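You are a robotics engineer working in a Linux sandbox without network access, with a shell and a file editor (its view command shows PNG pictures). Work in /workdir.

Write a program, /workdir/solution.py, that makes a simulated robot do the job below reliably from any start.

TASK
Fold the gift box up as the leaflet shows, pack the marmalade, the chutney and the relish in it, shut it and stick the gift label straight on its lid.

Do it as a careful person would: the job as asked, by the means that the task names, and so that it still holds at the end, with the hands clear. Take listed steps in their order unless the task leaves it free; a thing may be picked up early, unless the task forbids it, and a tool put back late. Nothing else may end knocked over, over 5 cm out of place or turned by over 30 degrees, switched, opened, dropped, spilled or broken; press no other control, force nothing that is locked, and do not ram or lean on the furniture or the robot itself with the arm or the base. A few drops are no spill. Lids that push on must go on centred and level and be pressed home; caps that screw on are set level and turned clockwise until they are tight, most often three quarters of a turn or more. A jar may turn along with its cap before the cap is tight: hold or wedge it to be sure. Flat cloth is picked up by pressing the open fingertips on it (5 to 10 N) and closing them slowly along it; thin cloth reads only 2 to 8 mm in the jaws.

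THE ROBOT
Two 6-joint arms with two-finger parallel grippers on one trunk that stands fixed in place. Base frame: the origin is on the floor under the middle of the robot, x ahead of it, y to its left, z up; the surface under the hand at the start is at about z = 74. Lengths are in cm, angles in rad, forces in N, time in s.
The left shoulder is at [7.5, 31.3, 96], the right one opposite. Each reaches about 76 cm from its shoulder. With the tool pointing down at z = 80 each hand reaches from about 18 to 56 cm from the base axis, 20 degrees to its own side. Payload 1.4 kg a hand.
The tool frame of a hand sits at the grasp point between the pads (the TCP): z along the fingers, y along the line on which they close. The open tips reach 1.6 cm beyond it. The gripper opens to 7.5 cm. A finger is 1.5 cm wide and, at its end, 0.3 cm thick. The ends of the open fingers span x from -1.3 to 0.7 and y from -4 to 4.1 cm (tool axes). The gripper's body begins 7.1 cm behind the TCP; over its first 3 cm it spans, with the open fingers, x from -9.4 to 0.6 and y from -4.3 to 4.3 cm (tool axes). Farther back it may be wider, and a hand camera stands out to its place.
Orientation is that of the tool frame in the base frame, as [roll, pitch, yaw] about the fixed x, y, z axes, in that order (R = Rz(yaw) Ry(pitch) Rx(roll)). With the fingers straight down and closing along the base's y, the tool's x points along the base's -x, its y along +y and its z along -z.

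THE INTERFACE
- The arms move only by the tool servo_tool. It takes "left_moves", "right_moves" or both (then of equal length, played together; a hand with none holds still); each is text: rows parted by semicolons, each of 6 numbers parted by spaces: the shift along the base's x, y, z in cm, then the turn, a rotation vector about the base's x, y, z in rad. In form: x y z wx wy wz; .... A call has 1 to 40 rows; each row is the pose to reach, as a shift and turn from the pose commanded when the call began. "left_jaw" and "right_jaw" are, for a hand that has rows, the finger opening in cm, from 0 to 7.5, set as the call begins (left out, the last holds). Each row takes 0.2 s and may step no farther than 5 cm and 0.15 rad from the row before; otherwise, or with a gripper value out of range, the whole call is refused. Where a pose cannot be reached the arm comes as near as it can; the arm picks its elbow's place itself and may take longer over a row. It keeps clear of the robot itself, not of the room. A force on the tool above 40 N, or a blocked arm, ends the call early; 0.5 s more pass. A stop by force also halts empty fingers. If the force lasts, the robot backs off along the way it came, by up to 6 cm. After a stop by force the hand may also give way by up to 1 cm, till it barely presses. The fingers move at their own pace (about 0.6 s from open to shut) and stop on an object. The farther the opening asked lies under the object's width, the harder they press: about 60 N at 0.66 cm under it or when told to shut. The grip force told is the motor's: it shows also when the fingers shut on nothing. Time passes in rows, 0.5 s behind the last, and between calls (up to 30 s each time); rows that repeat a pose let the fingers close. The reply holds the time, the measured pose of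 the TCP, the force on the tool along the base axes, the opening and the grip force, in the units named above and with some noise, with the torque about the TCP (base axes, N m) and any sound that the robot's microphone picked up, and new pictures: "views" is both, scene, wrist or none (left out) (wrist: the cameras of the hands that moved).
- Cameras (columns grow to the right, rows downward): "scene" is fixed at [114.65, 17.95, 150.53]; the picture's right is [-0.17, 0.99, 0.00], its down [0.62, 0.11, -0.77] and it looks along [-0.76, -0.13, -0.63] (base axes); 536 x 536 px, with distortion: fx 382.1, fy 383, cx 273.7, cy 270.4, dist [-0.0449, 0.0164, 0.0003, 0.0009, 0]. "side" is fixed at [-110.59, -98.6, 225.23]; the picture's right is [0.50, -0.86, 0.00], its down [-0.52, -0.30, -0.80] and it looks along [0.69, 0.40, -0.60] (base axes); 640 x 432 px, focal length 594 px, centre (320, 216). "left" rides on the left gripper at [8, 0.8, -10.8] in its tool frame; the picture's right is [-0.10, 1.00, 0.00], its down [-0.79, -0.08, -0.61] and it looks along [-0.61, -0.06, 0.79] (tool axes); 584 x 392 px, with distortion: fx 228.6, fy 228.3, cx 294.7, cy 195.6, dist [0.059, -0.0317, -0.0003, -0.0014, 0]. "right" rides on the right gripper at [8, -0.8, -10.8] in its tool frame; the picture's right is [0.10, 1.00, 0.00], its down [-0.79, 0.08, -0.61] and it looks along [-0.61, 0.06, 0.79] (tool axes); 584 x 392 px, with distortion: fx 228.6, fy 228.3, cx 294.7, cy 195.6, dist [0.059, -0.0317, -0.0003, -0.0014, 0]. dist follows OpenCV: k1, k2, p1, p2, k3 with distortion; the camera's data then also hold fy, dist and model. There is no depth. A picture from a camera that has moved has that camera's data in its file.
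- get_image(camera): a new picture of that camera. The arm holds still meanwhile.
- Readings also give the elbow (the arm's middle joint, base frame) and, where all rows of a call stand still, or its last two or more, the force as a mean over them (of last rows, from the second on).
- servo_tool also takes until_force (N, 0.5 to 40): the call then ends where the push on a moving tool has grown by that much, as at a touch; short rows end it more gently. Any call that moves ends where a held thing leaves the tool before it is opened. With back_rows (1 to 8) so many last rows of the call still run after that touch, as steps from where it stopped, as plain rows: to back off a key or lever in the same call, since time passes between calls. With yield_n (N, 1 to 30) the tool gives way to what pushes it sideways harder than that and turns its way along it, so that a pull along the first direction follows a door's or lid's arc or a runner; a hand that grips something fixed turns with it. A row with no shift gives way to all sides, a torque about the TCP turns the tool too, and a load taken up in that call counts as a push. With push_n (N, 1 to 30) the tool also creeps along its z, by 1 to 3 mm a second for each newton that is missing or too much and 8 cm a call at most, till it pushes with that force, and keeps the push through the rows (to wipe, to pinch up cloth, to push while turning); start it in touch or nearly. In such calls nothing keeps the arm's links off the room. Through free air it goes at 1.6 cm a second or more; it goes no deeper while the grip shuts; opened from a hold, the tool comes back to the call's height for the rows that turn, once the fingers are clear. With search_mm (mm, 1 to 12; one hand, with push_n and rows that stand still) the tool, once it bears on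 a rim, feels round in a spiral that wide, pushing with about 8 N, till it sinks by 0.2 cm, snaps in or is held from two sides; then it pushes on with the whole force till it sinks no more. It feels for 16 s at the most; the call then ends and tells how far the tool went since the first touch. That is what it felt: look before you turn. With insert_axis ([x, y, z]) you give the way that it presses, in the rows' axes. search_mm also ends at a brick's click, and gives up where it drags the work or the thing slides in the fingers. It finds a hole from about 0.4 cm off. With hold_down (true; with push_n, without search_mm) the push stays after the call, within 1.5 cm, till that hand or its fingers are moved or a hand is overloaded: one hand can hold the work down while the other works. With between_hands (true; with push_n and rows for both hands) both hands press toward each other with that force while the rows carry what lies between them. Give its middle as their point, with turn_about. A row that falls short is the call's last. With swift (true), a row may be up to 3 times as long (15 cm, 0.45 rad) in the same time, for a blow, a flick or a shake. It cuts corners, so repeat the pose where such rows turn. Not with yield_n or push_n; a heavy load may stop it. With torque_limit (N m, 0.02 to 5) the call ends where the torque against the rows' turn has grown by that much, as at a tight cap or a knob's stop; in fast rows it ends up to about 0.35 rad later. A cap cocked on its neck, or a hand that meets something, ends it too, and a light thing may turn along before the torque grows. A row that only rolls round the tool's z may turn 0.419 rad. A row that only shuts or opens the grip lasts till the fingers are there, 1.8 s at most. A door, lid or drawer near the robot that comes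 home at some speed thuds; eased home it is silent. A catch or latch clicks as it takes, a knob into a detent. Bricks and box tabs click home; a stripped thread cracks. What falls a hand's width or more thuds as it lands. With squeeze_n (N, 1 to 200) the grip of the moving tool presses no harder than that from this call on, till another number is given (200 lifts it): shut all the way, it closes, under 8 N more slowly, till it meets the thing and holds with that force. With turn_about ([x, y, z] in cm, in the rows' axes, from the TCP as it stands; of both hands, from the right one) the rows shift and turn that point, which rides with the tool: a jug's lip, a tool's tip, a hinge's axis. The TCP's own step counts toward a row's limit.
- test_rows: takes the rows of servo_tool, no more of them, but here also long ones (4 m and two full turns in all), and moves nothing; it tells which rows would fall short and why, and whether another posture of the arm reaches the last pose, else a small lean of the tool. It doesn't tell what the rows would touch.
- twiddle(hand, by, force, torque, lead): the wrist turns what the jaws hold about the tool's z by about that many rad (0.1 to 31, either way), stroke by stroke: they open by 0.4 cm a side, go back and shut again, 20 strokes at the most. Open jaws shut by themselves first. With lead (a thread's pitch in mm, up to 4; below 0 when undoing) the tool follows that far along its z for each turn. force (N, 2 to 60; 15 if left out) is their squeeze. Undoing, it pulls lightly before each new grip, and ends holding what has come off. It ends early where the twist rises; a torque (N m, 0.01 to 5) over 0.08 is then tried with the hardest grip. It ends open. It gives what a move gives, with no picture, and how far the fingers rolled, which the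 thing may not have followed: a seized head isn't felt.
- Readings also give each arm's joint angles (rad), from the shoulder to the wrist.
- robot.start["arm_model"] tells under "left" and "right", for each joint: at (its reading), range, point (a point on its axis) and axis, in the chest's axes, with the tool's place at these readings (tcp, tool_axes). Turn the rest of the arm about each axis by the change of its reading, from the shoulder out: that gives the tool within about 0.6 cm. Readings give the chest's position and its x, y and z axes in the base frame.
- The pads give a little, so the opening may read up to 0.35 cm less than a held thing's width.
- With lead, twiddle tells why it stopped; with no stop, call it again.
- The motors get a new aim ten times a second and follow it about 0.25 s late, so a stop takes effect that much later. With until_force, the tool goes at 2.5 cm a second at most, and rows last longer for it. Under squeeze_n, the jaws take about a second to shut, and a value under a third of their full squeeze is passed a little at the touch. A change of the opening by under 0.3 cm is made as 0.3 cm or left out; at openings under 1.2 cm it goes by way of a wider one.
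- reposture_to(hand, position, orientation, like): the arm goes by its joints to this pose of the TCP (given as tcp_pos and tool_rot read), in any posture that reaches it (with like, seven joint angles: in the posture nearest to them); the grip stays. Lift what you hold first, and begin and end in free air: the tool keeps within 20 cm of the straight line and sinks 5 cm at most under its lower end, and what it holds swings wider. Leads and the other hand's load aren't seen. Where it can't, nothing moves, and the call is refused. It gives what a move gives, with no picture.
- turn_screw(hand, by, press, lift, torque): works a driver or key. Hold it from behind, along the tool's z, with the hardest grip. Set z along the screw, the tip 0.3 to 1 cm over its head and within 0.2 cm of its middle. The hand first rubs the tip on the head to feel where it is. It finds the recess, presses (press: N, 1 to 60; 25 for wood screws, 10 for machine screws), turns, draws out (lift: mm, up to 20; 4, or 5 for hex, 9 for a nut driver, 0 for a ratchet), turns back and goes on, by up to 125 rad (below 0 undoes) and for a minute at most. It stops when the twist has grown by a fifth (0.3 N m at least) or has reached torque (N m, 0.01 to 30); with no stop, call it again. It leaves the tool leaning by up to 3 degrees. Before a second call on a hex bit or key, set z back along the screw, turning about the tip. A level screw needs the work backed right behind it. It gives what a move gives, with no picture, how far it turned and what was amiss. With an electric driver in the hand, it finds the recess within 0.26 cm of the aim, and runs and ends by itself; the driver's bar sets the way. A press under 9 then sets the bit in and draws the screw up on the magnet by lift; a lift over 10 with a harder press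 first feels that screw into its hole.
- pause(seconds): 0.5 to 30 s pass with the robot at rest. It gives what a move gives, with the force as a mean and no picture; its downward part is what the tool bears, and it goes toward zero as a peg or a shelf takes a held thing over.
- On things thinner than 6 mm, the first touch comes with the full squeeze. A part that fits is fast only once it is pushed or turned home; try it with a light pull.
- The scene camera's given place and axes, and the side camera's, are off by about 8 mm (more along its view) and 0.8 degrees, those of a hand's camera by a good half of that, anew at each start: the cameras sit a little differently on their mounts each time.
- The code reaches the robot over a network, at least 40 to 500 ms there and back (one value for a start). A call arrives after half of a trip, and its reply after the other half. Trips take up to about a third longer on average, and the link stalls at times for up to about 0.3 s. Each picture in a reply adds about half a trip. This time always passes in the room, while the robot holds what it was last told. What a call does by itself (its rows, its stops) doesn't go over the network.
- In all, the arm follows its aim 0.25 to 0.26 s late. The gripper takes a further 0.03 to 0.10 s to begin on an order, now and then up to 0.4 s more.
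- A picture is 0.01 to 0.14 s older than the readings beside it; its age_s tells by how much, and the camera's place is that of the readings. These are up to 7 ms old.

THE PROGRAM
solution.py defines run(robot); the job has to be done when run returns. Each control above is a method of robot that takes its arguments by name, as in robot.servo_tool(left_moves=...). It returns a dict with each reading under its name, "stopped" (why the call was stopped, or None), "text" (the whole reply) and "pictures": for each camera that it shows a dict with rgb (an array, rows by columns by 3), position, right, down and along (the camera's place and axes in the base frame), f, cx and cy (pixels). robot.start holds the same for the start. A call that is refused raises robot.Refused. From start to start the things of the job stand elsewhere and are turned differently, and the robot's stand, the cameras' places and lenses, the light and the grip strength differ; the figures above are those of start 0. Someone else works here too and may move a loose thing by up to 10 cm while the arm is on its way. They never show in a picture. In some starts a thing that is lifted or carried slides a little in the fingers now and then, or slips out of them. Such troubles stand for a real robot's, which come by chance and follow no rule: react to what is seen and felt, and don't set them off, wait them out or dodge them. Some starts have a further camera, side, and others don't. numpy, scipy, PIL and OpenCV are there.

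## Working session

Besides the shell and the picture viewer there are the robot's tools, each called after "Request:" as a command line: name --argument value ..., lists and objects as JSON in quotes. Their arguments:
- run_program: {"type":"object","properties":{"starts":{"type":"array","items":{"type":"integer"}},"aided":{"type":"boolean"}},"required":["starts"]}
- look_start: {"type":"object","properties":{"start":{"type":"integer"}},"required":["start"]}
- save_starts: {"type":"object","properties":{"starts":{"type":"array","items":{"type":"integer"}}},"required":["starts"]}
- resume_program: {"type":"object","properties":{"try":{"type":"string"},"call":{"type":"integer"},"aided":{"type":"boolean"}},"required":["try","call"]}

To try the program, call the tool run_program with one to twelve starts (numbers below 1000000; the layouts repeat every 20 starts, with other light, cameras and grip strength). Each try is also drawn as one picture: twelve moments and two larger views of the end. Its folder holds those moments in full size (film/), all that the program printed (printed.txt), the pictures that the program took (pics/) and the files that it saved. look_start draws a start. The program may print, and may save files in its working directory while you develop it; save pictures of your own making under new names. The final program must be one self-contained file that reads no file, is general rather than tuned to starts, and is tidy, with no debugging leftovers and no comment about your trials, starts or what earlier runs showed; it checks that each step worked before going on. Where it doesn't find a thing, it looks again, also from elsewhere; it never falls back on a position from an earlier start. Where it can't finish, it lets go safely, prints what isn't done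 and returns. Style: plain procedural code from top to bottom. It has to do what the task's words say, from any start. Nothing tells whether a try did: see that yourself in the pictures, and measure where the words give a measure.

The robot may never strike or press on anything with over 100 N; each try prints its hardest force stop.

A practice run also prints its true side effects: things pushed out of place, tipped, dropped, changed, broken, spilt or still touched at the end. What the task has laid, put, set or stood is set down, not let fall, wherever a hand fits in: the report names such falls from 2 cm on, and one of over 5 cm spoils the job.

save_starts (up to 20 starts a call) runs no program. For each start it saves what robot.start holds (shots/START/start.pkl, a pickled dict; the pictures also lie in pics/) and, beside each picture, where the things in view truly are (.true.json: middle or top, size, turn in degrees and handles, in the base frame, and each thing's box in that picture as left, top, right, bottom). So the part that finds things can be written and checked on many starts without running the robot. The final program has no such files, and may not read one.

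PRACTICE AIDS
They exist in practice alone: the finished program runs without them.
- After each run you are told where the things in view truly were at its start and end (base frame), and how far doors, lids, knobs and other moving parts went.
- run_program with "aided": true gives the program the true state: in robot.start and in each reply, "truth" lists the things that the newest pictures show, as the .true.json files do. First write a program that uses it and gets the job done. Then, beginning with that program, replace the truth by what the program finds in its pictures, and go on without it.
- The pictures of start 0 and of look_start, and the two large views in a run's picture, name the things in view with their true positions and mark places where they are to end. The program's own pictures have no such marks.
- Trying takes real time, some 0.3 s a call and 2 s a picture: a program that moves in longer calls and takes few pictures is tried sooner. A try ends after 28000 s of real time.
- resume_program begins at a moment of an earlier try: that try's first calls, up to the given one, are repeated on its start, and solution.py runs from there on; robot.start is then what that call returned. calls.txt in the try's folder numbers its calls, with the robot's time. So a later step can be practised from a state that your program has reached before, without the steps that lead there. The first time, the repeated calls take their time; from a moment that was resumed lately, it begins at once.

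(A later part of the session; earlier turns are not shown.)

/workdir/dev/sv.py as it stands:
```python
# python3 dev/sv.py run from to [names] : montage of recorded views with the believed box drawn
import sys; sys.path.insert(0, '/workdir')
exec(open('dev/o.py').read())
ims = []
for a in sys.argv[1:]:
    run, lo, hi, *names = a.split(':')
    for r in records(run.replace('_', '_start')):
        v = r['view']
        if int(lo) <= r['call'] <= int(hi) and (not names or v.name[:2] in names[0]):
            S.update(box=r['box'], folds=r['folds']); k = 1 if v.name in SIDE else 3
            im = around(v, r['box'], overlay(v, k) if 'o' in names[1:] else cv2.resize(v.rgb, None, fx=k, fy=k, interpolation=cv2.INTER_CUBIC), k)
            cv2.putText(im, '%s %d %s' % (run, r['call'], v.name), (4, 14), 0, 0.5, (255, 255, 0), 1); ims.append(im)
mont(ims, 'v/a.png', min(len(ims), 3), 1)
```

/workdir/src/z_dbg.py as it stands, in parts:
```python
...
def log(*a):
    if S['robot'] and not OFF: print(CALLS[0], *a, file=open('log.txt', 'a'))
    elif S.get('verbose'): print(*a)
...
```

```bash
cd /workdir && ./lg 108 10 150 | tail -32; echo =====; ./lg 108 0 150 | tail -44 | head -16; for s in 5 6 7 8 9 12 15 17 0 10; do ./lg 108 $s 150 | grep -A9 'pinch_up . tuck' | grep 'gaps\|pinch the' | tr '\n' ' '; echo; done
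```

```text
336 no room: the left hand has no room to hold the walls up
336 ## 650s move [40 -6 0] c0.8 n0
340 glance 0.54 [0.02 0.05] [-0.11 0.07]
342 slide at [5.27 1.98 0.19] lag [0.43 -0.49 0.15] rot [-1. -1. -0.] F [-4. 7. 10.] gap 0.0 28.7
342 slide at [-7.49 -25.13 0.05] lag [-0.08 -0.24 0.28] rot [-1. 0. -0.] F [5. 4. 9.] gap 0.0 44.3
350 ## > q0.53 40 -6 1 (0.5 -0.3 1) back=57(47)
350 ## 677s raise_side l 
350 raise its side l 0.76 (-4.7 21.8 2.6 z+6-2-6 x-2-9-0)
350 hold r 0.64 (0.0 -4.5 0.3 z+1+1-9 x-9-2-1)
354 glance 0.50 [0.05 0.01] [0.25 0.01]
360 at [-4.73 12.16 10.79] lag [0.18 0.23 0.1 ] rot [0. -0. 0.] F [2. -4. -2.] gap 5.52 0.2
361 40 -6 1 (-0.1 -0.1 0) li=19(12) lo=76(-0) tilt 0
373 ## > q0.51 40 -6 1 (-0.0 -0.0 0) li=18(12) lo=47(39)
373 ## 725s close_side l 
373 hold the walls up r 0.57 (4.4 -7.7 7.0 z+1+6-7 x+1+7+6)
373 take the front wall l 1.22 (-7.3 4.5 3.0 z+5-2-8 x+1+9-1)
377 glance 0.47 [0.08 0.2 ]
382 landed at [4.93 -10.3 6.36] lag [0.25 0.19 0.4 ] rot [1. -1. 0.] F [1. -1. 9.] gap 1.8 0.0
383 drawn at [0.8 -9.97 4.61] lag [0.56 0.48 0.63] rot [1. -2. 1.] F [0. -3. 21.] gap 1.76 0.1
385 push 0 l -36.00 (3.5 -6.0 15.5 z-0-1-9 x-9+0+0)
385 push 0 l 0.66 (3.8 -3.2 15.7 z+6-6-2 x+7+6+2)
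388 at [11.8 -3.64 13.19] lag [0.59 0.64 -0.03] rot [0. -0. 1.] F [-6. 4. 4.] gap 0.0 41.3
389 40 -7 1 (-0.3 -0.3 -0) lid=-51(8) rbe=85(90) tilt 0
395 ## > q0.49 40 -7 1 (-0.2 -0.3 -0) rfe=89(93) TRUE rfe=94 rbe=86
395 roll its side over l 0.19 (1.0 13.8 6.3 z+6-5-5 x-7-4-4)
398 at [1.09 9.74 5.22] lag [-2.09 0.48 -1.58] rot [3. 4. -2.] F [-0. 6. 5.] gap 4.46 1.6
399 40 -7 1 (-0.0 0.1 -0) li=58(20) lo=90(44) lt=56(0) rbe=87(92) tilt 0
399 ## 805s TROUBLE the fingers are caught on top of the wall
410 ## > q0.31 42 -9 4 (2.1 -2.0 3) back=103(92) li=52(20) lo=53(44) lt=7(0) lid=75(-24) rbe=99(92) tuck=93(-11) TRUE front=74 lid=-24 rbe=80 off 0.1 
410 no room: the left hand has no room to take the front wall
410 no room: the left hand has no room to hold the walls up
410 {'reposture_to': (41, 46), 'servo_tool': (210, 1462), 'left': (40, 41), 'right': (36, 38), 'scene': (52, 65), 'side': (31, 32)}
=====
287 ## 497s TROUBLE the right hand finds no free way
294 ## > q0.55 36 -9 -17 (0.0 -0.0 -0) 
294 ## 520s fold_ear r rfe
294 push -1 r 0.23 (-4.9 -12.8 2.6 z+3+2-8 x-3+9+1)
294 hold l 0.61 (0.0 12.9 0.3 z+1-3-9 x-9-0-1)
294 ## 520s TROUBLE the right hand finds no free way
301 ## > q0.55 36 -9 -17 (0.0 -0.0 -0) 
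301 ## 543s fold_ear r rfe
301 push -1 r 0.23 (-4.9 -12.8 2.6 z+3+2-8 x-3+9+1)
301 hold l 0.61 (0.0 12.9 0.3 z+1-3-9 x-9-0-1)
301 ## 543s TROUBLE the right hand finds no free way
308 ## > q0.54 36 -9 -17 (-0.0 -0.0 0) 
308 ## 567s fold_ear r rfe
308 push -1 r 0.22 (-4.9 -12.8 2.6 z+3+2-8 x-3+9+1)
308 hold l 0.61 (0.0 12.9 0.3 z+1-3-9 x-9-0-1)
308 ## 567s TROUBLE the right hand finds no free way
159 pinch the tuck l 0.19 (26.0 5.5 1.1 z-1-0-9 x-0+9+0) 167 gaps 6.45 5.31 foot -0.41 
146 pinch the tuck r 0.24 (26.0 -4.9 1.2 z-1+2-9 x-0-9-2) 154 gaps 6.31 5.36 foot -0.28 
107 pinch the tuck r 0.26 (26.0 -4.9 1.3 z-1+2-9 x+0+9+2) 115 gaps 6.39 5.05 foot -0.58 125 pinch the tuck r 0.25 (26.0 -4.9 1.3 z-1+3-9 x-0-9-3) 133 gaps 6.22 5.47 foot -0.35 
148 pinch the tuck l 0.30 (26.0 4.9 1.3 z-1-3-9 x-0+9-3) 156 gaps 6.41 5.06 foot -0.59 166 pinch the tuck l 0.32 (26.0 4.9 1.4 z-1-3-9 x-0+9-3) 174 gaps 6.37 5.11 foot -0.57 184 pinch the tuck l 0.25 (26.0 4.9 1.3 z-1-3-9 x-0+9-3) 192 gaps 6.25 5.47 foot -0.40 
147 pinch the tuck l 0.34 (26.0 5.0 1.5 z-1-4-8 x-0+8-4) 156 gaps 6.12 5.24 foot -0.32 166 pinch the tuck l 0.34 (26.0 5.0 1.5 z-1-4-8 x-0+8-4) 174 gaps 6.04 5.22 foot -0.43 
83 pinch the tuck r 0.26 (26.0 -5.0 1.4 z-1+4-8 x+0+8+4) 91 gaps 6.16 5.21 foot -0.37 101 pinch the tuck r 0.32 (26.0 -5.0 1.4 z-1+4-8 x+0+8+4) 110 gaps 5.70 5.43 foot 0.02 
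119 pinch the tuck r 0.19 (26.0 -5.5 1.1 z-1+0-9 x-0+9+0) 127 gaps 6.42 5.30 foot -0.46 137 pinch the tuck r 0.23 (26.0 -6.1 1.2 z-1-1-9 x-0+9-1) 147 gaps 6.02 5.51 foot 0.16 
127 pinch the tuck r 0.23 (26.0 -4.9 1.2 z-1+2-9 x+0+9+2) 135 gaps 6.35 5.45 foot -0.68 
146 pinch the tuck r 0.29 (26.0 -4.9 1.3 z-1+1-9 x-0-9-1) 154 gaps 6.66 5.06 foot -0.59 164 pinch the tuck r 0.31 (26.0 -2.4 1.3 z-1+2-9 x-0-9-2) 172 gaps 6.30 5.41 foot -0.42 
189 pinch the tuck l 0.23 (26.0 4.9 1.3 z-1-3-9 x-0+9-3) 197 gaps 6.17 5.28 foot 0.02 207 pinch the tuck l 0.24 (26.0 5.0 1.3 z-1-4-8 x-0+8-4) 215 gaps 6.18 5.47 foot -0.13 
```

```bash
cd /workdir && python3 dev/sv.py 108_3:71:73:scri 108_3:89:91:ri 108_19:85:87:scle 108_19:216:218:le
```

```text
(no output)
```

View /workdir/v/a.png

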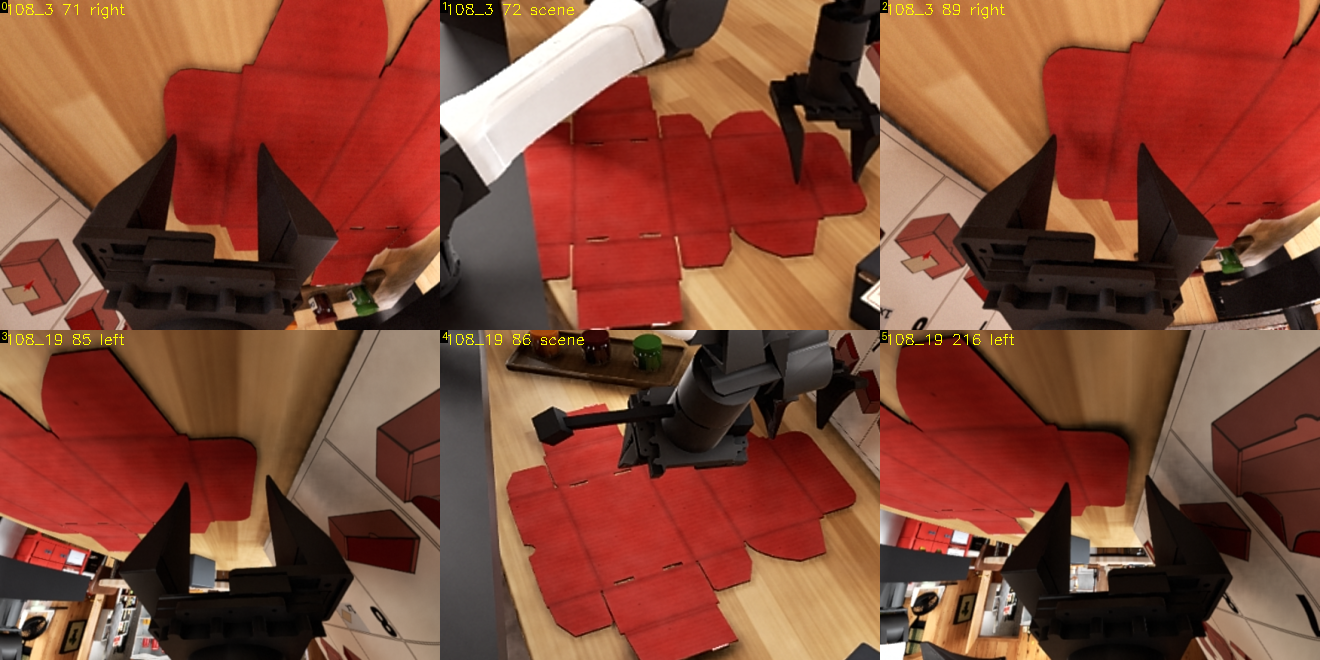

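```bash
cd /workdir && cat > /tmp/p.py <<'E'
import re,glob
rows=[]
for f in sorted(glob.glob('runs/10[78]_start*/log.txt')):
    t=open(f).read()
    for m in re.finditer(r'pinch_up (.) (\w+)\n(.*?)##   > (q[^\n]*)', t, re.S):
        b=m[3]; g=re.search(r'gaps ([\d.]+) ([\d.]+) foot ([-\d.]+)',b); z=re.search(r' z([-+]\d)([-+]\d)',b); toe=re.findall(r'toe \[(.*?)\]',b)
        if not g: continue
        r=re.search(r' %s=(-?\d+)\('%m[2],m[4]); sh=re.search(r'\(([-\d. ]+)\)',m[4])[1]
        rows.append((m[2][-1] if len(m[2])==2 else m[2], float(g[1]), float(g[2]), g[3], z[1]+z[2], toe[-1].split()[2], r[1] if r else 'ok', f[5:-8].replace('start',''), sh))
import collections
for k in ('i','front','tuck'):
    R=sorted(r for r in rows if r[0]==k); ok=[r for r in R if r[6]=='ok' or int(r[6])>=9]
    print(k,len(ok),len(R),'ok first gaps',[r[1] for r in ok])
    for r in R:
        if r not in ok: print('  ',*r[1:])
E
python3 /tmp/p.py
```

```text
i 48 60 ok first gaps [6.24, 6.26, 6.32, 6.34, 6.39, 6.39, 6.39, 6.4, 6.42, 6.43, 6.45, 6.49, 6.5, 6.5, 6.51, 6.51, 6.53, 6.53, 6.53, 6.55, 6.56, 6.56, 6.56, 6.57, 6.58, 6.58, 6.58, 6.6, 6.62, 6.62, 6.62, 6.64, 6.65, 6.65, 6.65, 6.66, 6.68, 6.69, 6.69, 6.77, 6.78, 6.82, 6.84, 6.85, 6.85, 6.88, 6.9, 7.03]
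   6.58 5.46 -0.09 +0+1 -0.17 5 108_10 0.0 0.0 0
   6.7 5.65 0.02 +1-1 -0.17 0 107_1 0.0 0.3 -0
   6.76 5.53 -0.02 +1-1 -0.34 0 108_15 0.1 0.2 -0
   6.82 5.49 -0.07 +1-1 -0.3 0 108_15 0.1 -0.0 -0
   6.82 5.63 0.01 -2+1 0. -0 107_13 0.0 -0.2 0
   6.86 5.51 -0.32 +0-1 -0.14 7 107_1 0.0 0.1 -0
   6.9 5.75 -0.20 +1-1 -0.25 3 107_12 -0.0 -0.0 0
   6.91 5.72 -0.37 +0-1 -0.21 0 107_12 -0.0 0.0 0
   6.92 5.43 -0.23 +1-1 -0.14 6 107_1 0.0 0.1 -0
   7.04 5.6 -0.26 -2+1 -0.11 0 107_13 -0.0 -0.2 0
   7.1 5.44 -0.26 -2+1 -0.05 0 107_13 0.0 -0.3 0
   7.14 5.7 -0.37 -3+1 -0.12 0 107_13 0.0 -0.2 0
front 25 56 ok first gaps [6.12, 6.3, 6.32, 6.34, 6.39, 6.43, 6.46, 6.48, 6.5, 6.5, 6.51, 6.55, 6.56, 6.56, 6.57, 6.61, 6.62, 6.63, 6.63, 6.65, 6.73, 6.73, 6.73, 6.75, 6.92]
   6.24 5.79 0.52 +1-4 -0.3 0 107_0 0.1 -0.0 -0
   6.3 5.7 0.70 +1-3 -0.36 -0 108_0 0.0 -0.2 0
   6.43 5.89 0.38 +1-2 -0.18 4 108_10 -0.1 -0.0 -0
   6.52 5.76 0.25 +1+4 -0.1 -0 107_14 -0.2 -0.0 -0
   6.52 5.96 0.35 +1-1 0.02 3 107_9 -0.0 -0.0 0
   6.53 5.97 0.53 +1-3 -0.18 4 107_6 0.3 -0.1 -0
   6.53 6.01 0.28 +1-1 -0.19 5 108_7 -0.1 0.1 0
   6.56 5.96 0.26 +1-1 0.1 5 108_9 -0.1 -0.0 0
   6.59 5.82 0.34 +1-4 -0.27 4 107_0 -0.1 -0.0 -0
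   6.6 5.69 0.65 +1-4 -0.11 0 108_12 -0.1 0.0 0
   6.61 5.68 0.55 +1-4 -0.16 0 108_12 -0.1 -0.0 0
   6.63 5.95 0.35 +1-4 -0.16 5 108_6 0.1 0.0 -0
   6.67 5.83 0.20 +1+0 -0.17 -0 107_10 0.0 -0.1 0
   6.68 5.74 0.48 +1-4 -0.13 0 108_12 -0.2 0.0 -0
   6.69 5.88 0.12 +1-0 -0.18 3 108_10 -0.1 -0.1 0
   6.7 5.8 -0.06 +1-1 -0.09 0 107_12 0.1 -0.1 0
   6.7 5.91 0.01 +1+4 -0.13 0 107_14 -0.1 -0.0 -0
   6.71 5.82 0.30 +1-0 -0.21 0 108_10 -0.1 -0.0 0
   6.73 5.92 0.12 +1+0 -0.13 4 107_10 -0.1 -0.0 0
   6.77 5.87 0.35 +1-1 -0.14 7 108_8 -0.1 -0.0 0
   6.77 5.98 0.32 +1-4 -0.38 5 107_14 0.4 0.3 0
   6.79 5.95 0.10 +1+0 -0.2 7 108_5 -0.1 -0.0 0
   6.83 5.89 -0.08 +1+3 -0.04 4 108_19 -0.2 -0.1 0
   6.83 6.03 -0.06 +1-0 -0.26 8 107_7 -0.1 0.1 -0
   6.88 5.76 -0.25 +1+4 -0.09 0 107_14 -0.1 -0.0 -0
   6.88 5.78 -0.31 +1+4 -0.1 0 107_14 -0.1 -0.1 -0
   6.89 5.71 0.17 +1-1 -0.09 -0 107_8 -0.2 -0.0 0
   6.92 5.98 -0.20 +1+4 -0.07 -0 107_14 -0.1 -0.0 -0
   6.94 5.82 -0.15 +1-0 0.13 7 107_13 0.1 0.0 -0
   6.96 5.68 -0.24 +1+0 0.05 0 107_1 0.0 -0.0 -0
   6.98 6.01 -0.02 +1-0 -0.23 7 107_5 -0.0 -0.0 -0
tuck 27 56 ok first gaps [5.12, 5.23, 5.5, 5.7, 5.7, 5.84, 6.01, 6.02, 6.02, 6.04, 6.04, 6.07, 6.1, 6.13, 6.18, 6.21, 6.22, 6.22, 6.25, 6.3, 6.31, 6.31, 6.34, 6.34, 6.35, 6.45, 6.57]
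   5.04 5.02 1.14 -1-0 0.74 0 108_3 -0.0 0.0 0
   5.23 5.12 0.88 -1+3 0.93 5 108_3 0.0 0.0 0
   5.27 5.21 1.03 -1-1 0.74 5 108_3 -0.2 -0.0 -0
   5.29 5.21 0.76 -1+2 0.93 5 108_3 0.0 0.0 0
   5.29 5.23 0.99 -1+2 0.91 5 108_3 -0.0 -0.0 0
   5.74 5.2 -0.07 -1-4 0.02 6 107_9 0.1 -0.1 1
   6.03 5.15 -0.12 -1-4 0.02 0 108_19 0.3 0.1 -0
   6.05 5.12 -0.14 -1+1 -0.03 7 107_11 -0.2 0.1 0
   6.12 5.24 -0.32 -1-4 -0.03 0 108_9 0.3 0.0 0
   6.13 5.26 -0.02 -1-4 0.13 0 107_10 0.1 0.1 0
   6.14 4.99 -0.28 -1-4 0.06 6 108_19 0.2 0.0 -0
   6.14 5.29 -0.21 -1-4 0.08 -0 108_19 0.3 0.1 -0
   6.16 5.21 -0.37 -1+4 0.04 8 108_12 -0.2 0.1 -1
   6.17 5.28 0.02 -1-3 0.13 5 108_10 0.2 0.1 -0
   6.19 5.33 -0.50 -1-0 -0.14 8 107_14 0.0 0.0 -0
   6.21 5.07 -0.24 -1-3 -0.02 5 107_10 -0.1 0.0 0
   6.21 5.29 -0.41 -1-4 -0.01 -0 108_19 0.3 0.1 -0
   6.21 5.29 -0.42 -1-4 0.05 0 108_19 0.3 0.0 -0
   6.37 5.11 -0.57 -1-3 -0.23 7 108_8 0.1 0.1 0
   6.37 5.22 -0.35 -1+1 0.23 7 107_0 -0.5 0.1 -0
   6.38 5.25 -0.60 -1+2 0.04 6 107_7 0.1 -0.0 -0
   6.39 5.05 -0.58 -1+2 0.09 7 108_7 -0.3 0.0 -0
   6.41 5.06 -0.59 -1-3 -0.14 0 108_8 0.2 -0.0 0
   6.41 5.06 -0.61 -1-3 -0.05 8 107_8 0.0 -0.1 0
   6.42 5.3 -0.46 -1+0 0.03 5 108_15 -0.1 -0.0 -0
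   6.46 5.22 -0.60 -1-4 0.04 -0 108_19 0.1 0.0 -0
   6.51 5.29 -0.71 -1-4 0.06 -0 108_19 0.1 0.0 -0
   6.64 5.04 -0.50 -1+2 0.33 6 108_3 -0.2 -0.0 -0
   6.66 5.06 -0.59 -1+1 0.18 4 108_0 -0.4 0.1 -0
```

```bash
cd /workdir && cat > /tmp/p.py <<'E'
import re,glob,numpy as np
rows=[]
for f in sorted(glob.glob('runs/10[278]_start*/log.txt')):
    t=open(f).read(); prev={}
    for m in re.finditer(r'pinch_up (.) (\w+)\n(.*?)##   > (q[^\n]*)', t, re.S):
        b=m[3]; g=re.search(r'gaps ([\d.]+) ([\d.]+) foot ([-\d.]+)',b); z=re.search(r' z([-+]\d)([-+]\d)[-+]\d x([-+]\d)([-+]\d)([-+]\d)',b); toe=re.findall(r'toe \[(.*?)\]',b)
        if not g: continue
        r=re.search(r' %s=(-?\d+)\('%m[2],m[4]); res=int(r[1]) if r else 13
        k=m[2][-1] if len(m[2])==2 else m[2]
        rows.append((k, prev.get(m[2],0), float(g[1]), float(g[3]), -int(z[5]), float(toe[-1].split()[0]), float(toe[-1].split()[2]), res)); prev[m[2]]=res
L={'i':6.2,'front':6.45,'tuck':5.77}
for k in L:
    A=np.array([r[1:] for r in rows if r[0]==k]); print(k,'after partial', (A[A[:,0]>2][:,-1]>=9).mean().round(2), (A[:,0]>2).sum()); A=A[A[:,0]<=2]
    def tab(name,v,edges):
        print(' ',name,*['%.1f..%.1f: %d/%d/%d;'%(a,b,(A[s,-1]>=9).sum(),((A[s,-1]<9)&(A[s,-1]>2)).sum(),(A[s,-1]<=2).sum()) for a,b in zip(edges,edges[1:]) for s in [(v>=a)&(v<b)]])
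    tab('lean',A[:,3],[-5,-2.5,-.5,.5,1.5,2.5,3.5,6]); tab('foot',A[:,2],[-2,-.4,-.2,0,.2,.4,2]); tab('toe left',A[:,2]+A[:,1]-L[k],[-2,0,.2,.4,.6,2]); tab('z',A[:,5],[-1,-.2,-.1,0,.1,.3,2])
E
python3 /tmp/p.py; python3 dev/tv.py 108_start10:410 2>&1 | tail -5; cat dev/tv.py
```

```text
i after partial 0.8 5
  lean -5.0..-2.5: 2/0/1; -2.5..-0.5: 16/1/4; -0.5..0.5: 41/1/1; 0.5..1.5: 3/2/3; 1.5..2.5: 3/0/0; 2.5..3.5: 2/0/0; 3.5..6.0: 1/0/0;
  foot -2.0..-0.4: 2/0/0; -0.4..-0.2: 13/1/4; -0.2..0.0: 24/3/3; 0.0..0.2: 25/0/2; 0.2..0.4: 3/0/0; 0.4..2.0: 1/0/0;
  toe left -2.0..0.0: 0/0/0; 0.0..0.2: 8/0/0; 0.2..0.4: 45/1/2; 0.4..0.6: 14/2/5; 0.6..2.0: 1/1/2;
  z -1.0..-0.2: 20/1/4; -0.2..-0.1: 25/2/3; -0.1..0.0: 16/0/1; 0.0..0.1: 6/1/1; 0.1..0.3: 1/0/0; 0.3..2.0: 0/0/0;
front after partial 0.96 26
  lean -5.0..-2.5: 3/3/12; -2.5..-0.5: 0/3/0; -0.5..0.5: 2/8/3; 0.5..1.5: 2/4/3; 1.5..2.5: 3/1/0; 2.5..3.5: 1/1/0; 3.5..6.0: 1/2/4;
  foot -2.0..-0.4: 0/0/0; -0.4..-0.2: 0/1/3; -0.2..0.0: 1/4/2; 0.0..0.2: 3/7/2; 0.2..0.4: 2/9/4; 0.4..2.0: 6/1/11;
  toe left -2.0..0.0: 0/0/0; 0.0..0.2: 2/1/3; 0.2..0.4: 4/8/6; 0.4..0.6: 2/9/7; 0.6..2.0: 4/4/6;
  z -1.0..-0.2: 3/7/8; -0.2..-0.1: 5/8/6; -0.1..0.0: 3/1/7; 0.0..0.1: 1/3/1; 0.1..0.3: 0/3/0; 0.3..2.0: 0/0/0;
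tuck after partial 0.82 28
  lean -5.0..-2.5: 3/2/0; -2.5..-0.5: 5/3/0; -0.5..0.5: 2/3/3; 0.5..1.5: 0/4/0; 1.5..2.5: 4/1/0; 2.5..3.5: 1/5/5; 3.5..6.0: 1/1/9;
  foot -2.0..-0.4: 4/10/10; -0.4..-0.2: 5/4/4; -0.2..0.0: 4/4/2; 0.0..0.2: 1/1/0; 0.2..0.4: 1/0/0; 0.4..2.0: 1/0/1;
  toe left -2.0..0.0: 3/2/5; 0.0..0.2: 5/10/8; 0.2..0.4: 8/6/3; 0.4..0.6: 0/1/1; 0.6..2.0: 0/0/0;
  z -1.0..-0.2: 2/1/2; -0.2..-0.1: 1/2/1; -0.1..0.0: 2/5/3; 0.0..0.1: 4/6/5; 0.1..0.3: 5/4/2; 0.3..2.0: 2/1/1;
# python3 dev/tv.py run:call[:t] ... -> overlays (t = truth)
import sys; sys.path.insert(0, '/workdir')
exec(open('dev/tr.py').read().split("if __name__")[0]); ims = []
for a in sys.argv[1:]:
    run, call, *t = a.split(':'); g, st0, tr = [c for c in cases(run) if c[0][-1]['call'] == int(call)][0]
    st = np.where(np.isnan(tr), st0, tr) if t else fit_card([r["view"] for r in g], g[0]['guesses'])[0]
    d = draw(g, st); ims += d + [0 * d[0]] * (4 - len(d))
mont(ims, 'v/a.png', 4, 1)
```

View /workdir/v/a.png

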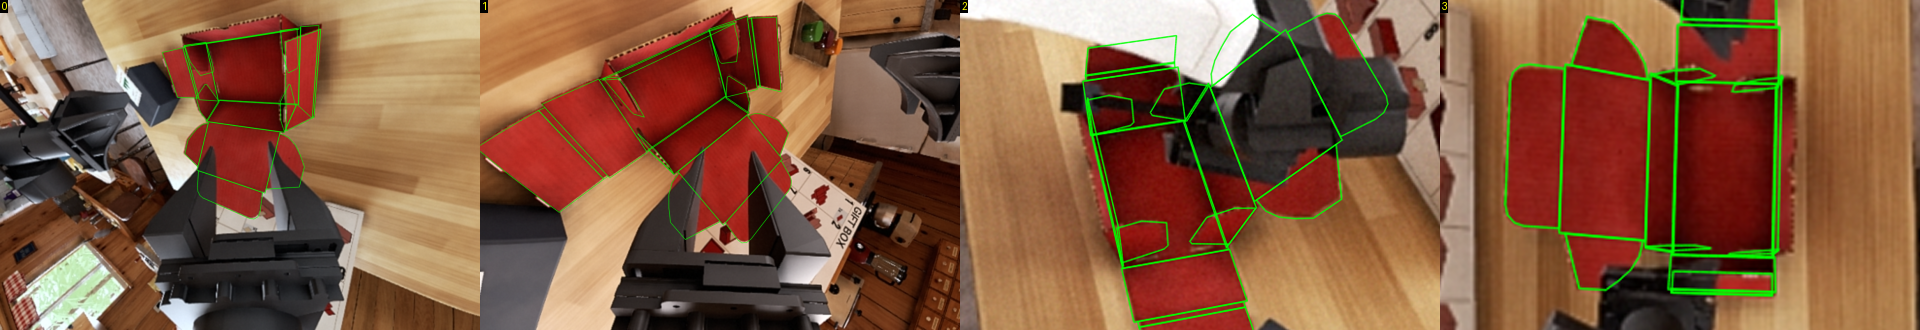

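```bash
cd /workdir && cat dev/tr.py dev/dry.py dev/sub.py dev/js.py; cat src/d_cam.py src/e_see.py src/f_things.py
```

```text
# tracker test: python3 dev/tr.py run... 
import sys, time; sys.path.insert(0, '/workdir')
exec(open('dev/o.py').read())
def state_of(box, folds): return np.array([*box[:2, 3], heading(box) / DEG] + [folds[n] for n in NAMES[1:]], float)
def cases(run):
    last = None
    for g in surveys(run):
        T = {}
        for r in g: T.update(r['truth'])
        if 'gift box' not in T or T['gift box']['tilt'] > 3: continue
        tf = true_folds(-1, T)
        st0, tr = state_of(g[0]['box'], g[0]['folds']), state_of(true_box(T), {**dict.fromkeys(NAMES, np.nan), **tf})
        S['folds'] = dict(g[0]['folds'])
        for h in SIDE: S[h] = dict(clicked=roll(h) > 170 and tf.get(h + ' outer', 90) > 85)
        if not any(l.startswith('%d ## ' % g[-1]['call']) or l.startswith('%d ##  ' % g[-1]['call']) for l in open('runs/%s/log.txt' % run)): continue
        g[0]['guesses'] = [st0] + ([] if last is None else [last]); last = np.where(np.isnan(tr), st0, tr)
        for k, n in enumerate(STATE):
            if st0[k] == 90: last[k] = 90
        yield g, st0, tr
def draw(g, st):
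    S['box'] = on_table(st[0], st[1], st[2] * DEG); S['folds'] = dict(zip(NAMES, [0, *st[3:]]))
    return [around(r['view'], S['box'], overlay(r['view'], 2), 2, size=(480, 330)) for r in g]
if __name__ == '__main__':
    E = []; Q = []; K = []; t = time.process_time(); tt = 0
    for run in sys.argv[1:]:
        for g, st0, tr in cases(run.replace('_', '_start')):
            t = time.process_time(); st, q = fit_card([r["view"] for r in g], g[0]['guesses']); tt += time.process_time() - t; e = st - tr
            for sd in SIDE: a, b = STATE.index(sd + ' top'), STATE.index(sd + ' inner'); e[b] += e[a]; e[a] /= 5
            E.append(e); Q.append(q); K.append(sum(map(locked, SIDE)) + (st0[3] > 30))
            bad = [k for k in range(19) if not fast(STATE[k]) and abs(e[k]) > (.5 if k < 2 else 2 if k == 2 else 14)]
            if bad: print(run[4:], g[-1]['call'], len(g), 'q%.2f' % q, ' '.join('%s=%.0f(t %.0f, e %.0f)' % (short(STATE[k]), st[k], tr[k], st0[k]) for k in bad[:3]))
    E, Q, K = map(np.array, (E, Q, K)); print('cpu %.2f' % (tt / len(E)))
    for k in range(4): print(k, (K == k).sum(), np.percentile(Q[K == k], [0, 10, 50, 90]), np.sqrt((E[K == k, :3] ** 2).mean(0)))
# kinematic dry run of the whole job on layouts
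import sys; sys.path.insert(0, '/workdir')
exec(open('dev/o.py').read()); exec(open('dev/world.py').read())
import time
def setup(i):
    vs = start_views(i); B, blocks, L = world(i); S['box'] = B
    find_things([v._replace(pose=B @ g[0]) for v in vs for g in [sight_blank(v)] if g]); S['robot'] = None; S.pop('stuck', 0); NOTES.clear(); survey()
_w = s.work
def w(jobs):
    _w(jobs)
    for n in NAMES[1:]: S['folds'][n] = np.float64(S['folds'][n])
    for n in PANELS: S['most'][n] = max(S['most'][n], S['folds'][n])
    if not any(map(locked, SIDE)):
        for n, a in (('front', 63), ('back', 52)):
            if S['folds'][n] > a: S['folds'][n] = (S['folds'][n] + a) / 2
    if len(NOTES) > 45: raise Trouble('loop')
s.work = w
if __name__ == '__main__':
  for i in map(int, sys.argv[1:]):
    setup(i); t = time.time(); e = 'OK'
    try: main()
    except Trouble as x: e = 'FAIL %s / %s' % (x, S['why']); save_state('runs/dry%d' % i)
    print(i, e, '%.0fs' % (time.time() - t), ';'.join(' '.join(n.split())[4:].replace('c0.8 ', '') if n[:4] == 'move' else n if n[0] == 'T' else n.split()[0][:7].replace('pinch_u', 'p').replace('fold_ea', 'e').replace('pack_ja', 'j') + '.' + n.split()[1] for n in NOTES), flush=True)
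def sub(p, *pairs):
    s = open(p).read()
    for a, b in zip(pairs[::2], pairs[1::2]):
        assert s.count(a) == 1, (p, a, s.count(a)); s = s.replace(a, b)
    open(p, 'w').write(s)
def redef(p, name, text):
    """replaces (or removes) a top-level function"""
    import re
    s = open(p).read(); m = re.search(r'^def %s\(.*?(?=^\S|\Z)' % name, s, re.S | re.M); assert m, name
    open(p, 'w').write(s[:m.start()] + (text.strip('\n') + '\n\n\n' if text else '') + s[m.end():])
import sys,glob,re
for f in sorted(glob.glob('runs/%s_start*/log.txt'%sys.argv[1]),key=lambda f:int(f.split('start')[1].split('/')[0])):
    out=[]
    for l in open(f):
        w=l.split()
        if len(w)>3 and w[1]=='##' and w[2].endswith('s'):
            n={'pinch_up':'p','sweep_over':'sw','raise_back':'RB','fold_ear':'','raise_side':'RS','close_side':'CS','move':'mv','pack_jar':'J','shut_lid':'SH','press_lid':'PL','move_label':'LB','push_over':'PO'}.get(w[3],w[3])
            if n=='TROUBLE': out.append('!%s[%s]'%(w[0],' '.join(w[5:9])))
            elif n=='mv': out.append('mv')
            elif n in('p','','J'): out.append(n+w[5][:3])
            else: out.append(n+w[4])
        elif 'click' in l and '!!' in l: out.append('*')
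    print(f.split('start')[1].split('/')[0]+':',' '.join(out))
# ---------------------------------------------------------------- cameras

View = namedtuple('View', 'rgb pose lens dist name clear')  # clear is 0 where the robot may be in the picture, else 1
PLATFORM = np.array(balls(range(-5, 16, 4), range(-42, 43, 3), [83.5], 3.6, 0) + balls([0], [0], range(88, 170, 4), 5, 0))[:, :4]


def camera_pose(picture):
    return pose(np.array([picture['right'], picture['down'], picture['along']]).T, picture['position'])


def view_of(name, picture):
    """A picture with the best known pose of its camera."""
    lens = np.array([[picture['f'], 0, picture['cx']], [0, picture.get('fy', picture['f']), picture['cy']], [0, 0, 1]])
    T = where(name) @ S[name]['mount'] if name in SIDE else S['cameras'][name]
    view = View(np.asarray(picture['rgb']), T, lens, np.array(picture.get('dist', np.zeros(5)), float), name, np.ones(np.shape(picture['rgb'])[:2], np.float32))
    parts = [PLATFORM]
    for hand in SIDE:
        q = true_angles(hand)
        parts += [np.c_[body(hand, q, opening(hand)), RADII + 0.25], np.linspace([6, 30 * SIDE[hand], 92, 7], [*links(hand, q)[2][:3, 3], 6], 8)]
    parts = np.concatenate(parts)
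    for pixel, (x, y, depth), radius in zip(project(view, parts[:, :3]), apply(inv(T), parts[:, :3]), parts[:, 3]):
        if depth > 1.5 * radius:
            size = picture['f'] * radius / depth * np.array([np.linalg.norm([x, y, depth]) / depth, 1]) + 2
            cv2.ellipse(view.clear, pixel.round().astype(int).tolist(), size.astype(int).tolist(), np.arctan2(y, x) / DEG, 0, 360, 0, -1)
    return view


def look(name):
    return view_of(name, S['robot'].get_image(camera=name)['pictures'][name])


def project(view, points):
    x, y, z = np.moveaxis(apply(inv(view.pose), points), -1, 0)
    x, y = x / np.maximum(z, 0.01), y / np.maximum(z, 0.01)
    k1, k2, p1, p2, k3 = view.dist
    r2 = np.minimum(x * x + y * y, 2.6)
    scale = 1 + k1 * r2 + k2 * r2 ** 2 + k3 * r2 ** 3
    bent = np.stack([x * scale + 2 * p1 * x * y + p2 * (r2 + 2 * x * x), y * scale + p1 * (r2 + 2 * y * y) + 2 * p2 * x * y], -1)
    return np.where((x * x + y * y < 9)[..., None], bent * np.diag(view.lens)[:2] + view.lens[:2, 2], -999)


def rays(view, pixels):
    straight = cv2.undistortPoints(np.reshape(pixels, (-1, 1, 2)).astype(float), view.lens, view.dist)[:, 0]
    return np.c_[straight, np.ones(len(straight))] @ view.pose[:3, :3].T


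def on_level(view, pixels, z):
    way = rays(view, pixels)
    return view.pose[:3, 3] + way * (z - view.pose[2, 3]) / way[:, 2:]


def in_picture(view, pixels, border=3):
    return ((pixels > border) & (pixels < np.array(view.rgb.shape[1::-1]) - border)).all(-1)


def sample(image, pixels):
    """An image's values at an array of places, rows by columns by 2."""
    return cv2.remap(image, (pixels - 0.5).astype(np.float32), None, cv2.INTER_LINEAR, borderMode=cv2.BORDER_REPLICATE)

# ---------------------------------------------------------------- finding things

def rectangle(low_x, high_x, half):
    return np.array([(low_x, -half), (low_x, half), (high_x, half), (high_x, -half)])


def disc(radius, middle=(0, 0)):
    return radius * turn(EZ, np.arange(0, 360, 10) * DEG)[:, :2, 0] + middle


def hull(points):
    return cv2.convexHull(np.float32(points[:, :2]), clockwise=True)[:, 0].astype(float)


def hues(view):
    """The smoothed picture and its redness."""
    rgb = cv2.GaussianBlur(view.rgb.astype(np.float32), (0, 0), 0.6)
    return rgb, (rgb[..., 0] - rgb[..., 1]) / (rgb[..., 0] + rgb[..., 1] + 25)


def likeness(view, thing):
    """How much each pixel has the colour of a thing, from -1 to 1."""
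    rgb, red = hues(view)
    r, g, b = np.moveaxis(rgb, -1, 0)
    pale = (b + 10) / (g + 10)
    pale += 0.68 - np.median(np.r_[pale[(red > 0.03) & (red < 0.15) & (g > 130)], 0.68])
    tests = {'card': [np.where((red > 0.2) & (g - b < 0.17 * (r - b) + 4), 6 * red - 1.2, np.where((red > 0.03) & (g > 70), -1, -0.1))],
             'tray': [(150 - r) / 40, (r - b - 15) / 10],
             'marmalade': [(r - b - 100) / 30, (g - b - 30) / 20],
             'chutney': [(red - 0.16) / 0.08, (0.25 * (r - b) - g + b) / 6],
             'relish': [(g - r) / 15],
             'label': [(pale - 0.87) / 0.05, (g - 150) / 30],
             'feeder': [np.clip((pale - 0.82) / 0.08, 0, 1) * (g - 140) / 40],
             'leaflet': [(pale - 0.81) / 0.07, (g - 80) / 20]}
    return np.clip(np.min(tests[thing], 0), -1, 1).astype(np.float32)


def match(views, thing, shapes, level, around, spread, yaws, grain=0.5):
    """The level pose near a point at which weighted shapes best cover a thing's colour in the views, and how well they do, up to 1."""
    reach = int(max(np.linalg.norm(corners, axis=1).max() for corners, _ in shapes) / grain) + 2
    steps = grain * np.arange(-reach - int(spread / grain), reach + int(spread / grain) + 1)
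    ground = np.dstack(np.meshgrid(around[0] + steps, around[1] + steps, level))
    votes, counts = np.zeros((2, len(steps), len(steps)), np.float32)
    for view in views:
        pixels = project(view, ground)
        seen = in_picture(view, pixels) * sample(view.clear, pixels)
        votes += seen * sample(likeness(view, thing), pixels)
        counts += seen
    found, votes = [], cv2.GaussianBlur(votes / np.maximum(counts, 1), (0, 0), 0.12 / grain)
    for yaw in yaws:
        pattern = np.zeros((2 * reach + 1,) * 2, np.float32)
        for corners, weight in shapes:
            cv2.fillPoly(pattern, [np.round(16 * (corners @ turn(EZ, yaw)[:2, :2].T / grain + reach)).astype(np.int32)], weight, shift=4)
        _, best, _, at = cv2.minMaxLoc(cv2.matchTemplate(votes, pattern, cv2.TM_CCORR))
        found.append((pose(turn(EZ, yaw), ground[at[1] + reach, at[0] + reach]), best / np.abs(pattern).sum()))
    return max(found, key=lambda one: one[1])


HALF = [(-11.1, 0), (-11.4, .7), (-12.1, 1.0), (-12.09, 9.5), (-11.88, 9.5), (-11.73, 12.16), (-10.29, 14.7), (-6.5, 14.7), (-6.1, 14.25), (-5.78, 14.25),
        (-5.78, 16.33), (-5.38, 16.33), (-5.38, 17), (-5.08, 23.2), (5.08, 23.2), (5.38, 17), (5.38, 16.33), (5.78, 16.33), (5.78, 14.25), (6.1, 14.25), (6.5, 14.7), (10.29, 14.7),
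        (11.75, 12.16), (11.9, 9.5), (12.13, 9.5), (12.45, 8.72), (12.78, 10.45), (13.88, 11.94), (15.37, 13.19), (16.98, 14.25), (20.42, 14.25), (22.38, 8.72), (23.13, 8.72),
        (23.13, 8.25), (26.9, 8.25), (27.9, 7.98), (28.63, 7.25), (28.89, 6.25), (28.89, 0)]
OUTLINE = np.array(whole(HALF))


def edge_samples(poly, gap=0.6, least=1.2, trim=0.35):
    P, N = [], []
    for a, b, n in zip(poly, np.roll(poly, -1, 0), edge_normals(poly)):
        L = np.linalg.norm(b - a)
        if L < least: continue
        for s in np.linspace(trim, L - trim, max(2, int(L / gap))):
            P.append(a + s * (b - a) / L); N.append(n)
    return np.array(P), np.array(N)


def blank_edges(view, reach):
    P, N = edge_samples(OUTLINE)
    keep = ~((np.abs(P[:, 1]) > 23) & (np.abs(np.abs(P[:, 0]) - 3) < 1.4))
    P, N = P[keep], N[keep]
    facing = ((view.pose[:2, 3] - P) * N).sum(1) > 0
    X = np.c_[P, np.where(facing, 0, CARD)]
    uv = project(view, X)
    t = project(view, X + 0.1 * np.c_[-N[:, 1], N[:, 0], 0 * facing]) - uv
    n = np.c_[t[:, 1], -t[:, 0]] / (np.linalg.norm(t, axis=1)[:, None] + 1e-9)
    n *= np.sign(((project(view, X + 0.1 * np.c_[N, 0 * facing]) - uv) * n).sum(1))[:, None]
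    f, red = hues(view)
    s = np.arange(-reach - 4, reach + 4.01, 0.5)
    line = uv[:, None] + s[None, :, None] * n[:, None]
    r, g = sample(red, line), sample(f[..., 1], line)
    k = np.arange(8, len(s) - 8)
    inner, outer = (r[:, k - 6] + r[:, k - 8]) / 2, (r[:, k + 6] + r[:, k + 8]) / 2
    score = (r[:, k - 2] - r[:, k + 2]) * (inner > 0.36) * (outer < 0.3) * (g[:, k + 6] > g[:, k - 6] + 20) * (outer > 0.02) * (1 - 0.3 * np.abs(s[k]) / reach)
    best = k[score.argmax(1)]
    rows = np.arange(len(P))[:, None]
    w = sample((view.rgb[..., 1].astype(np.float32) / 255) ** 2.2, line)[rows, best[:, None] + np.arange(-6, 7)]
    lo, hi = w[:, :2].mean(1), w[:, -2:].mean(1)
    frac = np.clip((w - lo[:, None]) / (hi - lo + 1e-6)[:, None], -0.3, 1.3)
    found = uv + (s[best] + 0.5 * (6.8 - frac.sum(1)))[:, None] * n
    ok = (score.max(1) > 0.08) & in_picture(view, found, 5)
    return X[ok], found[ok], n[ok]


def sight_blank(view):
    """A camera's pose in the frame of the flat blank and the weight of that knowledge, if the blank shows well."""
    blank = match([view], 'card', [(OUTLINE, 1)], TABLE, S['box'][:2, 3], 14, heading(S['box']) + np.arange(-24, 25, 2) * DEG)[0]
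    view = view._replace(pose=inv(blank) @ view.pose)
    for reach in (16, 10, 5, 3, 2):
        points, pixels, normals = blank_edges(view, reach)
        if len(points) < 70:
            return None
        fit = least_squares(lambda x: np.r_[((project(view._replace(pose=nudge(view.pose, x)), points) - pixels) * normals).sum(1), x / [3, 3, 3, 0.15, 0.15, 0.15]],
                            np.zeros(6), loss='cauchy', f_scale=reach / 4)
        view = view._replace(pose=nudge(view.pose, fit.x))
    if np.percentile(np.abs(fit.fun), 80) > 0.7:
        return None
    doubt = 0.3 * np.linalg.inv(fit.jac.T @ fit.jac + 1e-6 * np.eye(6)) + np.diag([0.04] * 3 + [0.0015] * 3) ** 2
    return view.pose, np.linalg.cholesky(np.linalg.inv(doubt)).T


def solve_arms(sights):
    """Finds the joints' offsets, the places of the shoulders and cameras and the blank's pose that fit the hands' sights of the blank."""
    blank, mounts = S['box'], {hand: S[hand]['mount'] for hand in SIDE}
    homes = {hand: ik(hand, pose(DOWN, [33, 30 * s, 85]))[0] for hand, s in SIDE.items()}  # here the readings tell the tool's place best
    sagged = {hand: q + unread(hand, q) for hand, q in homes.items()}

    def misses(x):
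        S['box'] = blank @ pose(turn(EZ, x[2]), [x[0], x[1], 0])
        parts = [x[3:] / np.tile([0.45 * DEG] * 3 + [2.5 * DEG] * 3 + [0.3, 0.3, 0.65] + [0.3 * DEG] * 3 + [0.15] * 3, 2)]
        for hand, errors in zip(SIDE, x[3:].reshape(2, -1)):
            base = placed(turn(EY, -0.83 * DEG), as_read(hand, homes[hand])[:3, 3] + errors[12:], as_read(hand, sagged[hand] + errors[:6])[:3, 3])
            S[hand].update(offset=errors[:6], mount=nudge(mounts[hand], errors[6:12]), base=base, stand=base)
            angles, cameras, weights = map(np.array, zip(*sights[hand]))
            miss = np.linalg.inv(S['box'] @ cameras) @ fk(hand, angles + errors[:6]) @ S[hand]['mount']
            parts.append((weights @ np.c_[miss[:, :3, 3], logrot(miss[:, :3, :3])][..., None]).ravel())
        return np.concatenate(parts)
    fit = least_squares(misses, np.zeros(33), loss='soft_l1', f_scale=2)
    print('cal %.2f n=%d' % (np.sqrt(np.mean(misses(fit.x) ** 2)), sum(map(len, sights.values()))))
    for hand in SIDE:
        anchor(hand)


def viewpoint(hand, targets, eye, roll=None):
    """A step that has a hand's camera at about eye, with the targets in its picture and clear of the fingers; roll is a wish for the last joint."""
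    eyes = eye + np.mgrid[-9:10:3, -9:10:4.5, -4:9:4].reshape(3, -1, 1).transpose(1, 2, 0)
    along = unit(unit(targets - eyes).mean(1, keepdims=True))
    sideways = unit(np.cross(along, EX + 0.01 * EY))
    turns = np.concatenate([turn(EZ, np.arange(0, 360, 20) * DEG) @ turn(EY, pitch * DEG) for pitch in (18, 27)])
    poses = placed(np.stack([np.cross(sideways, along), sideways, along], -1) @ turns, eyes, S[hand]['mount'][:3, 3]).reshape(-1, 4, 4)
    cameras, (q, margin), now = poses @ S[hand]['mount'], ik(hand, poses), ik(hand, where(hand))[0]
    x, y, z = np.moveaxis(apply(np.linalg.inv(cameras), targets), -1, 0)
    lost = ((abs(x) > 1.2 * z) | (y < -0.8 * z) | (y > 0.33 * z)).mean(1) + 0.5 * ((abs(x) < 0.6 * z) & (y > -0.1 * z)).mean(1)
    costs = np.linalg.norm(cameras[:, :3, 3] - eye, axis=1) + 80 * lost + 999 * (margin < 0.13) + (3 * np.linalg.norm(q - now, axis=1) + 2 * abs(q[:, 5]) if roll is None else 12 * abs(q[:, 5] - roll))
    steps = Step(poses[np.argsort(costs)[:500]], S[hand]['goal'].jaw)
    roomy = slack_of_reachable(hand, steps) > 1.2
    return steps._replace(pose=steps.pose[roomy.argmax()]) if roomy.any() else parked(hand)


def look_at(hand, target, away, roll=None):
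    travel({hand: [viewpoint(hand, target + np.c_[disc(7), np.zeros(36)], target + away, roll)]})
    return look(hand)


def calibrate():
    """Learns the errors of the arms and of the cameras from many looks at the flat blank, and gives those looks."""
    S['box'], fit = match([view_of(*item) for item in S['robot'].start['pictures'].items()], 'card', [(OUTLINE, 1)], TABLE, (40, 0), 45, np.arange(-90, 91, 3) * DEG)
    S['blocks'] = {'things': Block(np.eye(4), [0, -99, 0], [99, 99, TABLE + 8]), 'leaflet': Block(np.eye(4), [S['box'][0, 3] + 30, -99, 0], [199, 99, TABLE + 28])}
    target, sights, looks = apply(S['box'], [4, 0, 0]), {hand: [] for hand in SIDE}, []
    travel({hand: [parked(hand)._replace(jaw=0)] for hand in SIDE})
    for hand, s in SIDE.items():
        for x, y, z, roll in [(8, 24, 22, -1.6), (-6, 10, 32, -0.9), (6, 8, 28, 0), (-8, 16, 24, 0.6), (-4, 4, 30, 1.5), (4, 20, 28, 1.3)]:
            looks.append((look_at(hand, target, [x, s * y, z], roll), true_angles(hand)))
            sight = sight_blank(looks[-1][0])
            sights[hand] += [(true_angles(hand), *sight)] if sight else []
        park(hand)
    solve_arms(sights)
    views = [view._replace(pose=fk(view.name, q + S[view.name]['offset']) @ S[view.name]['mount']) for view, q in looks]
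    for name in list(S['cameras']):
        view = look(name)
        sight = sight_blank(view)
        del S['cameras'][name]
        if sight:
            S['cameras'][name] = S['box'] @ sight[0]
            views.append(view._replace(pose=S['cameras'][name]))
    return views


# ---------------------------------------------------------------- the things round the box

JARS = ('marmalade', 'chutney', 'relish')
JAR_RADIUS, JAR_HEIGHT, JAR_TOP = 2.2, 4.2, 78.8
TRAY = rectangle(-13, 13, 5.5)
LABEL, LABEL_LEVEL = rectangle(-4.25, 4.25, 3), 81.5  # its frame lies in its middle, with x toward the top of its lettering


def find_leaflet(views):
    shapes = [(rectangle(-2.5, 1.5, 24), -1), (rectangle(0, 2.5, 21), 1)]
    return match(views, 'leaflet', shapes, TABLE, S['box'][:2, 3] + [40, 0], 35, np.arange(-45, 46, 2) * DEG)


def find_tray(views):
    shapes = [(rectangle(-16, 16, 8.5), -1), (TRAY, 1), (rectangle(-10, 10, 2), 0)]
    return match(views, 'tray', shapes, TABLE + 0.8, (45, 0), 70, np.arange(0, 180, 3) * DEG)


def find_feeder(views):
    shapes = [(rectangle(-1, 9.5, 5.8), -0.6), (LABEL, 1)]
    return match(views, 'feeder', shapes, LABEL_LEVEL, (45, 0), 75, np.arange(0, 360, 6) * DEG)


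def find_jar(views, name, around, spread):
    """The lid must have the jar's colour, and what lies round the jar must not."""
    foot = np.r_[around, JAR_TOP - JAR_HEIGHT]
    leans = [(view.pose[:2, 3] - around) * JAR_HEIGHT / (view.pose[2, 3] - foot[2]) for view in views]
    shapes = [(disc(3.4), -1), (hull(np.r_[disc(JAR_RADIUS), disc(2, np.mean(leans, 0))]), 0), (disc(JAR_RADIUS), 1)]
    return match(views, name, shapes, JAR_TOP, around, spread, [0], 0.1)


def find_label(views, near):
    shapes = [(LABEL + 0.6 * np.sign(LABEL), -1), (LABEL, 1), (LABEL - 0.9 * np.sign(LABEL), 0)]
    return match(views, 'label', shapes, near[2, 3], near[:2, 3], 2, heading(near) + np.arange(-18, 18.1, 0.75) * DEG, 0.05)


def jar_block(place):
    return Block(shift(place), [-2, -2, -JAR_HEIGHT], [2, 2, 0])


def in_box(point):
    return outside(PANELS['base'].corners, apply(inv(S['box']), point)) < -1


def packed(name):
    return in_box(S['blocks'][name].pose[:3, 3])


def note_jar(name, place):
    """A jar stands on the tray, on the box's floor or on the table."""
    floors = [level for T, corners, level in [(S['blocks']['tray'].pose, TRAY, 0.6), (S['box'], PANELS['base'].corners, CARD)] if outside(corners, apply(inv(T), [*place, TABLE])) < 0]
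    S['blocks'][name] = jar_block([*place, TABLE + JAR_HEIGHT + max(floors, default=0)])


def note_tray(tray):
    S['blocks']['tray'] = Block(tray, [-13.5, -6, -1], [13.5, 6, 0.5])


def note_label(label):
    S['blocks']['feeder'] = Block(label, [-1.2, -6, -7.5], [9.8, 6, -0.4])


def find_things(views):
    (leaflet, _), (tray, _), (label, _) = find_leaflet(views), find_tray(views), find_feeder(views)
    S['blocks'] = {'leaflet': Block(leaflet @ pose(turn(EY, 26 * DEG), ZERO), [-0.5, -22, 0], [16, 22, 32])}
    note_tray(tray)
    S['seen'] = card_state()
    note_label(label)
    for name in JARS:
        note_jar(name, find_jar(views, name, tray[:2, 3], 20)[0][:2, 3])
    feet = [(S['box'], OUTLINE), (leaflet, rectangle(0, 10, 21)), (tray, TRAY), (label, rectangle(-1, 9.5, 5.8))]
    S['table'] = hull(np.concatenate([corners @ T[:2, :2].T + T[:2, 3] for T, corners in feet]))
```

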